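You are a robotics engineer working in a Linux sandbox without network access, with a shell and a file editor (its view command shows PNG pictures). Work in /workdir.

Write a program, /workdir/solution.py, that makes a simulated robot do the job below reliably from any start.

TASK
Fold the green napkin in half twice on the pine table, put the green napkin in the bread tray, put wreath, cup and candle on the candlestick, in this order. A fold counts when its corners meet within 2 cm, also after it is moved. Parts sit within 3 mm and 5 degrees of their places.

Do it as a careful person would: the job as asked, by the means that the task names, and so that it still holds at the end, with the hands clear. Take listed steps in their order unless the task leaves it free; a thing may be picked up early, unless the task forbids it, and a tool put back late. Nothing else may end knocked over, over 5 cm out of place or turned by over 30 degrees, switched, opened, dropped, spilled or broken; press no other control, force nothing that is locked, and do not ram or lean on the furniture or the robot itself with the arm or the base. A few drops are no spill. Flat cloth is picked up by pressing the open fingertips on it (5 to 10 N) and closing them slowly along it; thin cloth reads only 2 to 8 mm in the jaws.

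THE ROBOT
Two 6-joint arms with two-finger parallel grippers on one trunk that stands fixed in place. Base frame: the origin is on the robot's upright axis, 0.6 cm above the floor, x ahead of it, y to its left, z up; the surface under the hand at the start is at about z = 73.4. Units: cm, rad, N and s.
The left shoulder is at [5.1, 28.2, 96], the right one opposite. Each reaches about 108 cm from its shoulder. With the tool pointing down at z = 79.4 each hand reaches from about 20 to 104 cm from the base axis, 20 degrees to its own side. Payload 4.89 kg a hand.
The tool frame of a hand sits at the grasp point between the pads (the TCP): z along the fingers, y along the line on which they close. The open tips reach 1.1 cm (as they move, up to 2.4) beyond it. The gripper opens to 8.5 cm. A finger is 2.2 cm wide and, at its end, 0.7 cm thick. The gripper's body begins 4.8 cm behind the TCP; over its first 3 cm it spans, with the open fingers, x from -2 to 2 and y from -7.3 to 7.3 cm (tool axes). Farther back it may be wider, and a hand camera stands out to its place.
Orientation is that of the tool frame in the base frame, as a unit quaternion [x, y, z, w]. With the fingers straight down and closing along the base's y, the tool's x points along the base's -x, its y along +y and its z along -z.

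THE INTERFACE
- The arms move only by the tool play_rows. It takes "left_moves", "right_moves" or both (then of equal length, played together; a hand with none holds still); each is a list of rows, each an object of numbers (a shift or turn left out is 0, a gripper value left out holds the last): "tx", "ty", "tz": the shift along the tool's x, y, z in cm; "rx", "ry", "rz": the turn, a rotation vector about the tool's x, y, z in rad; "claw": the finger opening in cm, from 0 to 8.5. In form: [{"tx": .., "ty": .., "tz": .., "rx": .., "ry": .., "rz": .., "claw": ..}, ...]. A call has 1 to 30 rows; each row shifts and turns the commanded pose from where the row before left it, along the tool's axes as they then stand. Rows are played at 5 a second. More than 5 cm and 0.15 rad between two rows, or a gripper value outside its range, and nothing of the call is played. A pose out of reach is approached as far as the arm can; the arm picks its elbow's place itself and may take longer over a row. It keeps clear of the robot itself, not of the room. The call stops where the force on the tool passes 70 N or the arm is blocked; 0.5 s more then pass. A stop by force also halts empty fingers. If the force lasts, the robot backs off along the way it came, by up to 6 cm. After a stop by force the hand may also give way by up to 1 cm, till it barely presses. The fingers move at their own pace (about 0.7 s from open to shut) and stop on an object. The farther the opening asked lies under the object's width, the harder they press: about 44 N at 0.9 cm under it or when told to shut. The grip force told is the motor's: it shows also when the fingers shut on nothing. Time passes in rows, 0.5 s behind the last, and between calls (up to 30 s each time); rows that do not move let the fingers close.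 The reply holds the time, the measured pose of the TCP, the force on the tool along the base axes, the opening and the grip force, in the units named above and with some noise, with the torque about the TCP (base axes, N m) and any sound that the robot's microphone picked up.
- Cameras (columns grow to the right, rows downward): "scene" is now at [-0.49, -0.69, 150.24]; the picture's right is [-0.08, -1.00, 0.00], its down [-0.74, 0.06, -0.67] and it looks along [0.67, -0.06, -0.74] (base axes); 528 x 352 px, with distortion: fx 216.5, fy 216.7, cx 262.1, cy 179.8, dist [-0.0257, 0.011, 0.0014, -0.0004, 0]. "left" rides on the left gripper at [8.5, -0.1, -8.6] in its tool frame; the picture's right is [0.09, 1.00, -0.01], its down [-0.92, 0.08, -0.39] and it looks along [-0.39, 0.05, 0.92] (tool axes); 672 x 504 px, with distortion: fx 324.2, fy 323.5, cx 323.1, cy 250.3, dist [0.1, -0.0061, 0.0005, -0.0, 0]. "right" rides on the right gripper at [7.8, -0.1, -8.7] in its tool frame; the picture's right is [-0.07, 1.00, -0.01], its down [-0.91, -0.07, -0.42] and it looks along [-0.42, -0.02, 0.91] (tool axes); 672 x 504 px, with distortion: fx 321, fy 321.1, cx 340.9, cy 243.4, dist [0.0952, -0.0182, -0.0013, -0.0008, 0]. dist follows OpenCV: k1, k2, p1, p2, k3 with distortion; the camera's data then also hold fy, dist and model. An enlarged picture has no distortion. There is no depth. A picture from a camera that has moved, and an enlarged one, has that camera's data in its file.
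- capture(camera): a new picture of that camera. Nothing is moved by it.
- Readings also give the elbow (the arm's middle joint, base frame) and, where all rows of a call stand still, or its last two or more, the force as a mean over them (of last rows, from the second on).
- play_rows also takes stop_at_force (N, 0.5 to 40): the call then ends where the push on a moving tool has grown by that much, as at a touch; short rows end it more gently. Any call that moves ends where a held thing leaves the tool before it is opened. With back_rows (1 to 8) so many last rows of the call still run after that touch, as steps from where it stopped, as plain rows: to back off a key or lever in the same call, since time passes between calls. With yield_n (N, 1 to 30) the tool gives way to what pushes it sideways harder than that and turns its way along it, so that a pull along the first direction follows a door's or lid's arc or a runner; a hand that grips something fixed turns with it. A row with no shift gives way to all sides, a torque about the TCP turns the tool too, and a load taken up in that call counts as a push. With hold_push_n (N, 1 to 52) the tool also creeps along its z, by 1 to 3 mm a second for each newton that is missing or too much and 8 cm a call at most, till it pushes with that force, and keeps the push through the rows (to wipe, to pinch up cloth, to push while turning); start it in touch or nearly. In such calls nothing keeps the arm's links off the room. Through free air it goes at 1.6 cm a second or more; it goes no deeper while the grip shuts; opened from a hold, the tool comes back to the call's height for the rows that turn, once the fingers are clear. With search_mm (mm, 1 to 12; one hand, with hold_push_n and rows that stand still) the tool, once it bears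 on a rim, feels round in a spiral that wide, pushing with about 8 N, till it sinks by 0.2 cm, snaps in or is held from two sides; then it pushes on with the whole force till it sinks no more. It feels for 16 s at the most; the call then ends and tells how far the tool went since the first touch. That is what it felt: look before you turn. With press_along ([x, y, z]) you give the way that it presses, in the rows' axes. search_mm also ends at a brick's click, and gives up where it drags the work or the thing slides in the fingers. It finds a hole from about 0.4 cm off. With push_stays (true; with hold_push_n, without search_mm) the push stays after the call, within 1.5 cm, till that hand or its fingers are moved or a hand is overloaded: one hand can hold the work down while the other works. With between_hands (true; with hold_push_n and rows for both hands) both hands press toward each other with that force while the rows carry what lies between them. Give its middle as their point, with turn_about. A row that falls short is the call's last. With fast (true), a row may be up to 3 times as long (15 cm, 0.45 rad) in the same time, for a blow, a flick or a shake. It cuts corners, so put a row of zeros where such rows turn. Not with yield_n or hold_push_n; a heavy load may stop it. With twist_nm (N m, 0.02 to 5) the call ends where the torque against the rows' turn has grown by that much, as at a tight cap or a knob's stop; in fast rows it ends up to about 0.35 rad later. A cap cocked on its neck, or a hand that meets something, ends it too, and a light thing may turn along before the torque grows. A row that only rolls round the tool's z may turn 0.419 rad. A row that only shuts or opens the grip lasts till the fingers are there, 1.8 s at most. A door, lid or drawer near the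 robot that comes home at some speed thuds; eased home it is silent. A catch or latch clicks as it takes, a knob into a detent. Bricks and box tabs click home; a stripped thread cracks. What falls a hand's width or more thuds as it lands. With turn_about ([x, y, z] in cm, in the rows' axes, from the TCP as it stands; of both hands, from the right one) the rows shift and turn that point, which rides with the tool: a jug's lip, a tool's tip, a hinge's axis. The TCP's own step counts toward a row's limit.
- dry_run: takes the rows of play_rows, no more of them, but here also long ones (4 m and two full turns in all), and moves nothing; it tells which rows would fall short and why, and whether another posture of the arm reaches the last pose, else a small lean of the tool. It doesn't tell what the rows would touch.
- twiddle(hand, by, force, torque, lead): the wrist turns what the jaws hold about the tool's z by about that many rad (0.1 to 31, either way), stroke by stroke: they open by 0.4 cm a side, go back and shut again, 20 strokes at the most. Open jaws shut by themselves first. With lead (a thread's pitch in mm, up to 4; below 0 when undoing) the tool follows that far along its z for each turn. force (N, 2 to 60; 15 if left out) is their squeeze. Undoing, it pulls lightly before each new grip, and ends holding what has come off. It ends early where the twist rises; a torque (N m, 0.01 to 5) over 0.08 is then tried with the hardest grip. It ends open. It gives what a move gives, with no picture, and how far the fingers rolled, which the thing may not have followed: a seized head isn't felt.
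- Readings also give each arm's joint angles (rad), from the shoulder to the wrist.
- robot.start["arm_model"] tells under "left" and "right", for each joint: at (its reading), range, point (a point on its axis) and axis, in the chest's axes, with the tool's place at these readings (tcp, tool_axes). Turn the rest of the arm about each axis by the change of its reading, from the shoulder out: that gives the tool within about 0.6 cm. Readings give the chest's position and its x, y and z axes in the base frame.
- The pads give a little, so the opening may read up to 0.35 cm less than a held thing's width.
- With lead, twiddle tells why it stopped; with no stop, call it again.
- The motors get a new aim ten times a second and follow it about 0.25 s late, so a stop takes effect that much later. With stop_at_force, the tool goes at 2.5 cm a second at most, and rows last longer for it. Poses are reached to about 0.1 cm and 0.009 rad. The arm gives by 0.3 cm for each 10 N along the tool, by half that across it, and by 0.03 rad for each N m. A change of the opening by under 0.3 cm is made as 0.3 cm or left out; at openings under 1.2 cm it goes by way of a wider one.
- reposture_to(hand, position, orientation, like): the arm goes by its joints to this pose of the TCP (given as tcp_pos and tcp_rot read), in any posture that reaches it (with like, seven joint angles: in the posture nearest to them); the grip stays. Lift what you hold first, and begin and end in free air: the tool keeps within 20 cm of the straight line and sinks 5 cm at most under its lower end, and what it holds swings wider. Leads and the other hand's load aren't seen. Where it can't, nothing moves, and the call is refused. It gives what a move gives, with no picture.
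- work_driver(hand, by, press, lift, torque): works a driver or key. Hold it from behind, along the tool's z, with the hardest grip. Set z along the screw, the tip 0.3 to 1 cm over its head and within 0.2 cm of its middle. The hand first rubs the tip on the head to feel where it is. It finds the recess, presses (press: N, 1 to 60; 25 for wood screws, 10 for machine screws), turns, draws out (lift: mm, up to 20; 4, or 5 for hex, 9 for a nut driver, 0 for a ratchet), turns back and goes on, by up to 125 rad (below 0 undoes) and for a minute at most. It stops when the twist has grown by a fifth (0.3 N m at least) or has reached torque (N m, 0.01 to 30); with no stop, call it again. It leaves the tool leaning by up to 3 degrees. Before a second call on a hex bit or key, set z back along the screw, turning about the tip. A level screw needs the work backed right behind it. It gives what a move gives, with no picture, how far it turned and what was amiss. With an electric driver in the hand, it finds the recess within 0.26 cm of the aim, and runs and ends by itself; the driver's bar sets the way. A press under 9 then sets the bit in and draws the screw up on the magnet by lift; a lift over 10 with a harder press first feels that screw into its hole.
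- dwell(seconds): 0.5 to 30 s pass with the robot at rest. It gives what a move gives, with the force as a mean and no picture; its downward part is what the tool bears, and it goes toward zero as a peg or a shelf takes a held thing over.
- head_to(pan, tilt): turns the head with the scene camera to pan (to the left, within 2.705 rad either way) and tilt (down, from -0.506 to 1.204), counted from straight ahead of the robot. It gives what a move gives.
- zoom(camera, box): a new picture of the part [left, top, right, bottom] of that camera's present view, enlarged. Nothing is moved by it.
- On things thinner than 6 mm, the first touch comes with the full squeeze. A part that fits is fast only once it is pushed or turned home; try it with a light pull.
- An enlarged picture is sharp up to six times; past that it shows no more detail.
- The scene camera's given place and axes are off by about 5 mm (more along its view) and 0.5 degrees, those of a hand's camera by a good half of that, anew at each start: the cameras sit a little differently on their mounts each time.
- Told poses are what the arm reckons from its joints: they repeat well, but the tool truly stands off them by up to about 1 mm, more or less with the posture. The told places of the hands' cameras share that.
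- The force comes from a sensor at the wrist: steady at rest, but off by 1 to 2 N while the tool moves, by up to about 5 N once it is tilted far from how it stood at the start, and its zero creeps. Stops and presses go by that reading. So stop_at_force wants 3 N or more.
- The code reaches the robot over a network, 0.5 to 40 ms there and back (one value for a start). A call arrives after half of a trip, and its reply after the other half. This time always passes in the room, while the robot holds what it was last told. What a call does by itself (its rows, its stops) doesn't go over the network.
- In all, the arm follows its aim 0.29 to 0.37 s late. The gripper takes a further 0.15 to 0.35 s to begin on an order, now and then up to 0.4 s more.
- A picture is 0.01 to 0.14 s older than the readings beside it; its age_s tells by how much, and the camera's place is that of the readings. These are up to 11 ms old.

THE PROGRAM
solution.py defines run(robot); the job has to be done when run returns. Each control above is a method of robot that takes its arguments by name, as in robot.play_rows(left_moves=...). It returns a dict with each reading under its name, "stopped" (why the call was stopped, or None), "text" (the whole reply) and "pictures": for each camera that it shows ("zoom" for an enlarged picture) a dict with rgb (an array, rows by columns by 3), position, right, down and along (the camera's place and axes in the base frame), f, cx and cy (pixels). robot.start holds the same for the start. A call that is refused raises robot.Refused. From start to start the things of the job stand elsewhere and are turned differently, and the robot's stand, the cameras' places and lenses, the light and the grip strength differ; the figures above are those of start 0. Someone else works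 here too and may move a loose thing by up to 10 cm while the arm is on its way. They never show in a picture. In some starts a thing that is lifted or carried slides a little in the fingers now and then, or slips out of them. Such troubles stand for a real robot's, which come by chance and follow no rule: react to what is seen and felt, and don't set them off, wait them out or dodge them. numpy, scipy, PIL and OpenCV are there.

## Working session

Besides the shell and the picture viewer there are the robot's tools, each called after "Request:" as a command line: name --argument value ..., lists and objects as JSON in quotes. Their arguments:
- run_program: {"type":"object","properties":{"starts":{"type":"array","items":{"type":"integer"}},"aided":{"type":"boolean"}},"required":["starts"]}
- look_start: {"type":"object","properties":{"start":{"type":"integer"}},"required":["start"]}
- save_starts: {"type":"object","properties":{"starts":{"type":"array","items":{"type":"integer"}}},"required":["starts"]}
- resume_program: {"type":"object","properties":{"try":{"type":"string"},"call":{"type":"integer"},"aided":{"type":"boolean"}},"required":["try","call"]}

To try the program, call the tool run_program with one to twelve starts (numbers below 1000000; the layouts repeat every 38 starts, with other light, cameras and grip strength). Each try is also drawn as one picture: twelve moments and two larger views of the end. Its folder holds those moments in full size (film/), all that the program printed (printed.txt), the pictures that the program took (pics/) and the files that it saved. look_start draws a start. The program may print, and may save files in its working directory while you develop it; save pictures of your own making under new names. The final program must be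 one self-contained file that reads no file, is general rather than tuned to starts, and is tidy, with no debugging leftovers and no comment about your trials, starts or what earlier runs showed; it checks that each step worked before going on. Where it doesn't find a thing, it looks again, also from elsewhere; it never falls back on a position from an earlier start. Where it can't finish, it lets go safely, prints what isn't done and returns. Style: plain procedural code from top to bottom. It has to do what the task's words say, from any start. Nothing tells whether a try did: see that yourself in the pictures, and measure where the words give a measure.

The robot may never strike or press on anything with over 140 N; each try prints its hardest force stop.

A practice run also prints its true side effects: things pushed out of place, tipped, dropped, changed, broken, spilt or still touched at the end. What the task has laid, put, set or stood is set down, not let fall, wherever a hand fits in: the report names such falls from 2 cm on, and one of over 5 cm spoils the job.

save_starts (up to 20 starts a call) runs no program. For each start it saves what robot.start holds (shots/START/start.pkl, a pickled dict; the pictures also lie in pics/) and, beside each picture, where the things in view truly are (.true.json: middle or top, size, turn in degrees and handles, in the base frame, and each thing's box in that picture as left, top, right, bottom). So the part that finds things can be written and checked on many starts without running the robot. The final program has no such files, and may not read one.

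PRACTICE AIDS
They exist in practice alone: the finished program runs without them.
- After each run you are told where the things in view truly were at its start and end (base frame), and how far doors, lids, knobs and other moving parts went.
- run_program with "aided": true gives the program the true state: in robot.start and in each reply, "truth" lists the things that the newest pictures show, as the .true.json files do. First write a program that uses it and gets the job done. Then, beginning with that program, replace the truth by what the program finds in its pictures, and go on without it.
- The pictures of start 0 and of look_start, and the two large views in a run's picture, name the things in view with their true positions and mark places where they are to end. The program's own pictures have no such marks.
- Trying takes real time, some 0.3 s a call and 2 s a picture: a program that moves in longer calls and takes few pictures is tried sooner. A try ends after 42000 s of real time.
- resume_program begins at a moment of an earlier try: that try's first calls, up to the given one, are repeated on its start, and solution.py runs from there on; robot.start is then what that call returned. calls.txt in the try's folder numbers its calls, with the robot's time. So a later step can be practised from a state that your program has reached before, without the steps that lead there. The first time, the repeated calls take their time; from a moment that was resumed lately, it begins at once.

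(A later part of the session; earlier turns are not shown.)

View /workdir/dev/ends085_0.png

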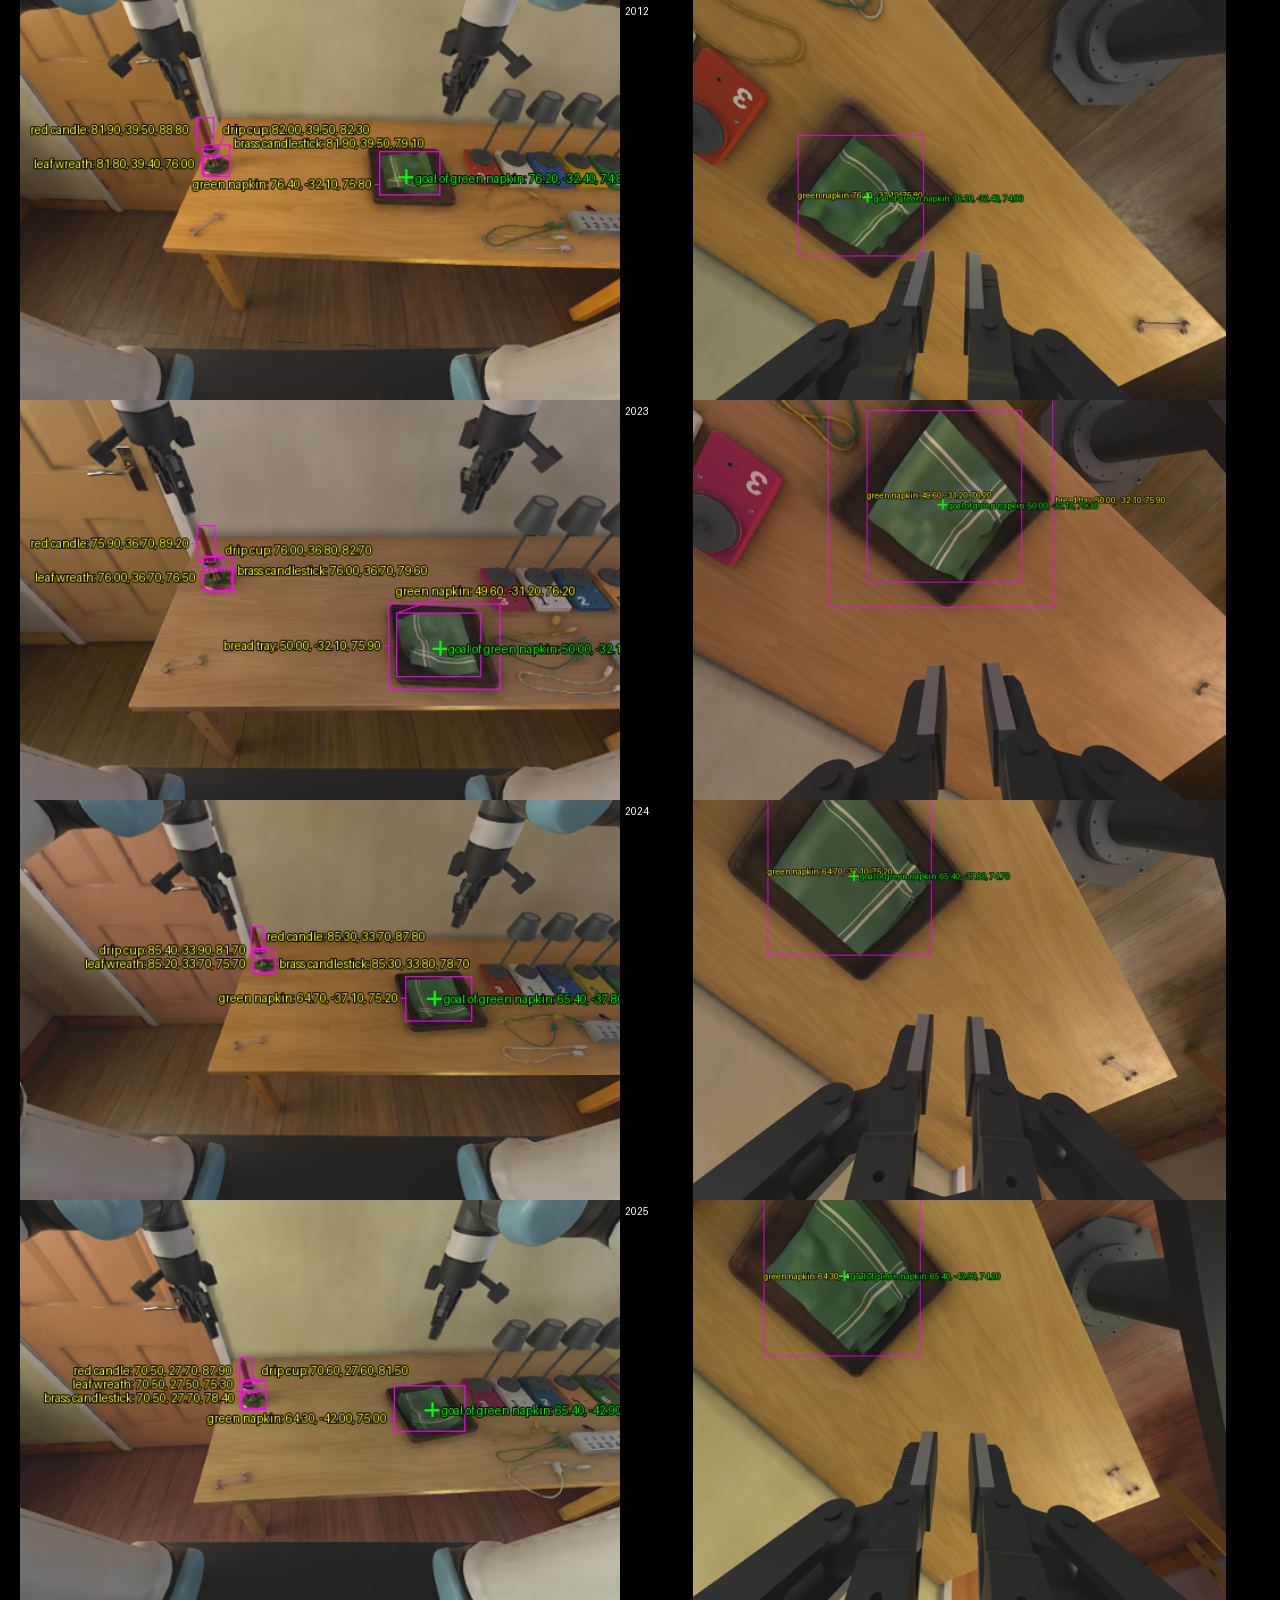

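View /workdir/dev/ends085_1.png

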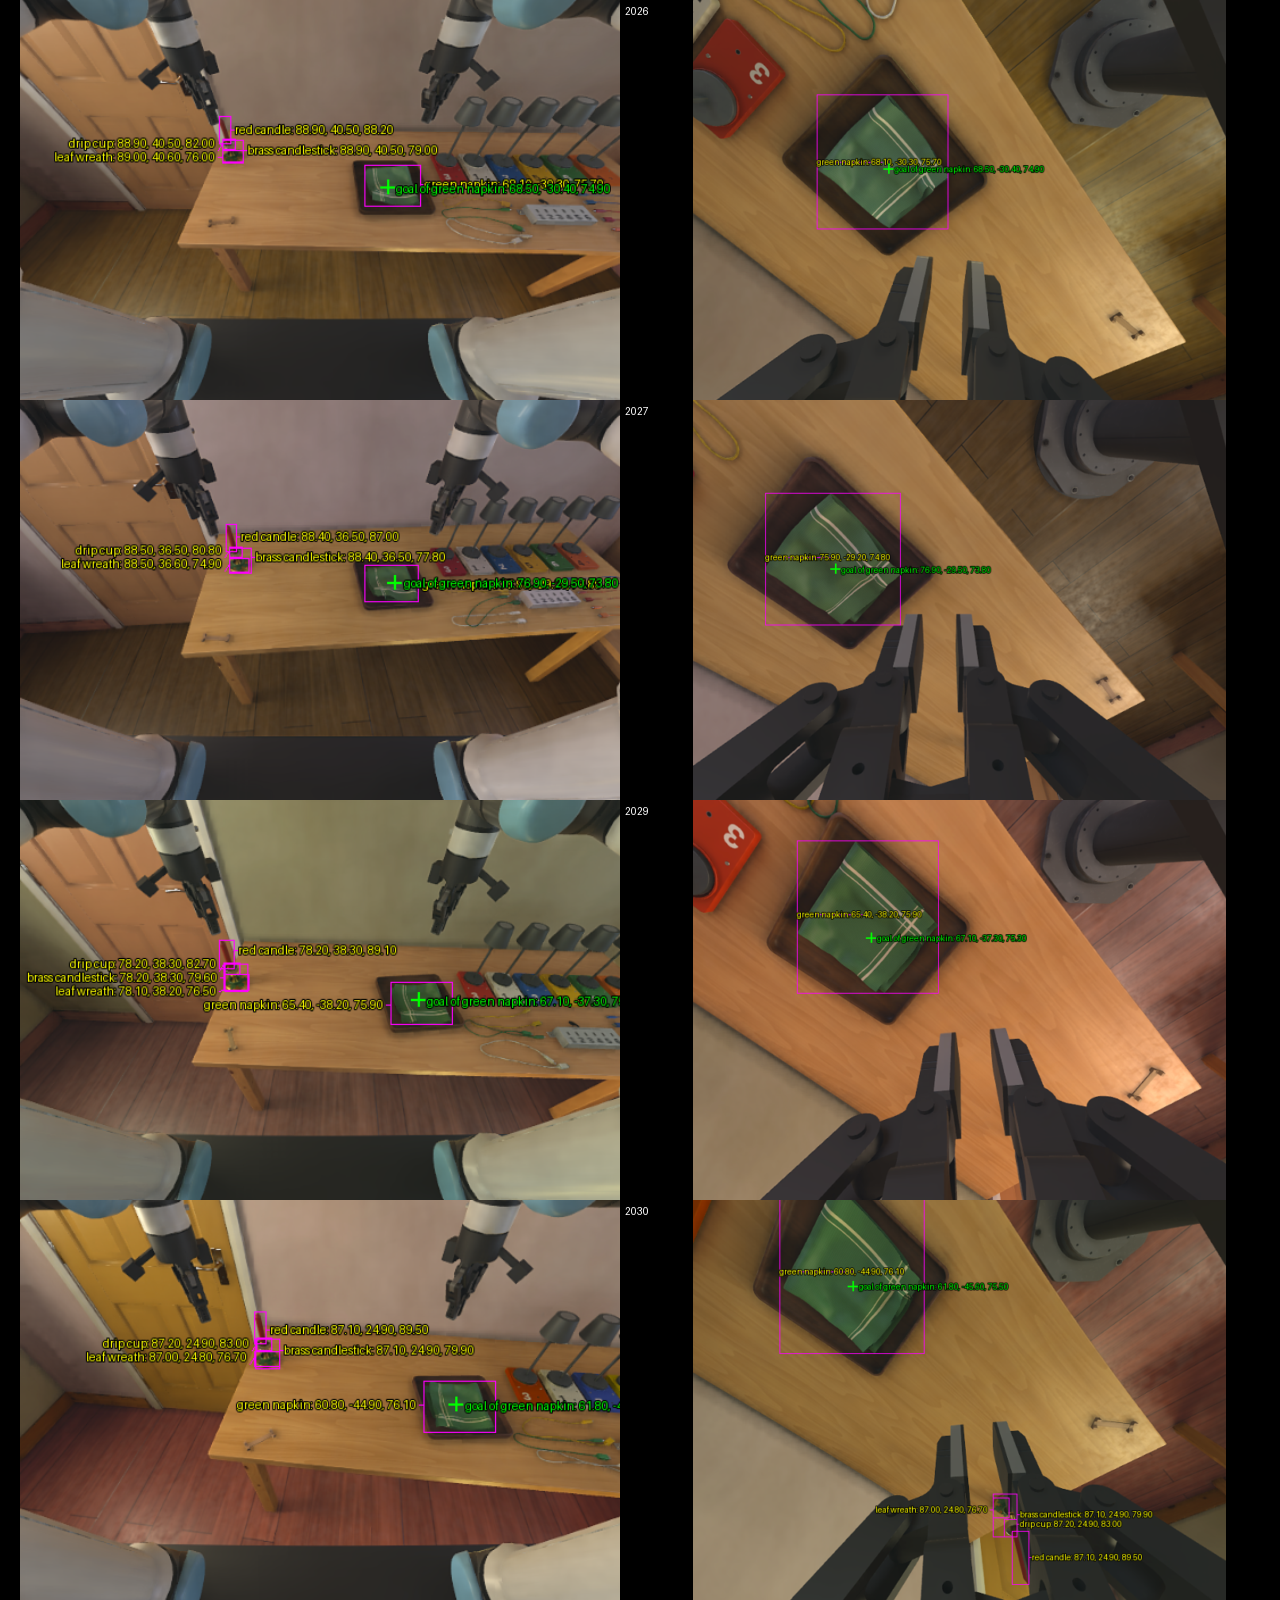

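View /workdir/dev/ends085_2.png

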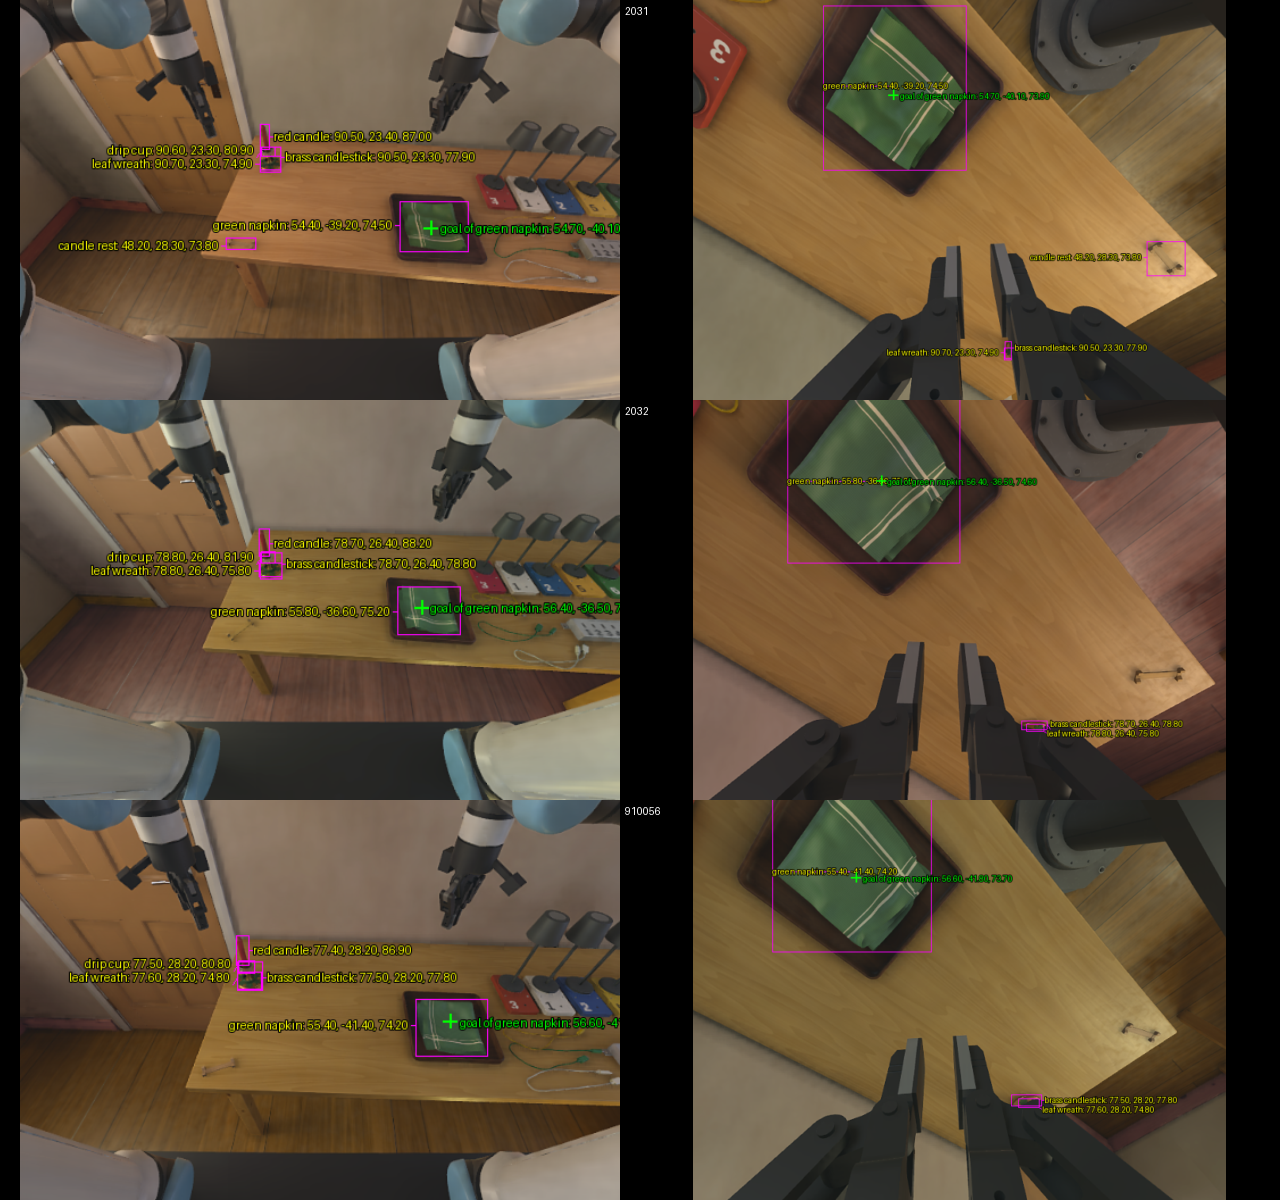

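```bash
cd /workdir; head -5 runs/085_start2028/calls.txt | cut -c1-220; echo; for d in runs/085_start*; do echo "$d calls=$(wc -l < $d/calls.txt) last: $(tail -1 $d/calls.txt | cut -c1-60) slip-lines=$(grep -ci 'slip\|left the\|leaves\|thud\|lost' $d/calls.txt)"; done; echo; cat runs/085_start*/calls.txt | sed -E 's/[-0-9.]+/N/g' | cut -c1-160 | sort | uniq -c | sort -rn | head -30
```

```text
1 1.1 s head_to
2 1.1 s capture
3 1.1 s capture
4 1.2 s capture
5 3.1 s play_rows

runs/085_start2012 calls=308 last: 308 295.8 s play_rows slip-lines=0
runs/085_start2023 calls=314 last: 314 299.9 s play_rows slip-lines=0
runs/085_start2024 calls=320 last: 320 344.5 s play_rows slip-lines=0
runs/085_start2025 calls=356 last: 356 455.9 s play_rows slip-lines=0
runs/085_start2026 calls=313 last: 313 304.1 s play_rows slip-lines=0
runs/085_start2027 calls=324 last: 324 304.8 s play_rows slip-lines=0
runs/085_start2028 calls=359 last: 359 452.6 s play_rows slip-lines=0
runs/085_start2029 calls=312 last: 312 328.5 s play_rows slip-lines=0
runs/085_start2030 calls=305 last: 305 307.8 s play_rows slip-lines=0
runs/085_start2031 calls=307 last: 307 315.2 s play_rows slip-lines=0
runs/085_start2032 calls=332 last: 332 340.7 s play_rows slip-lines=0
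runs/085_start910056 calls=360 last: 360 407.4 s play_rows slip-lines=0

   1636 N N s play_rows
   1257 N N s capture
    665 N N s zoom
    318 N N s dry_run
     22 N N s dwell
     12 N N s head_to
```

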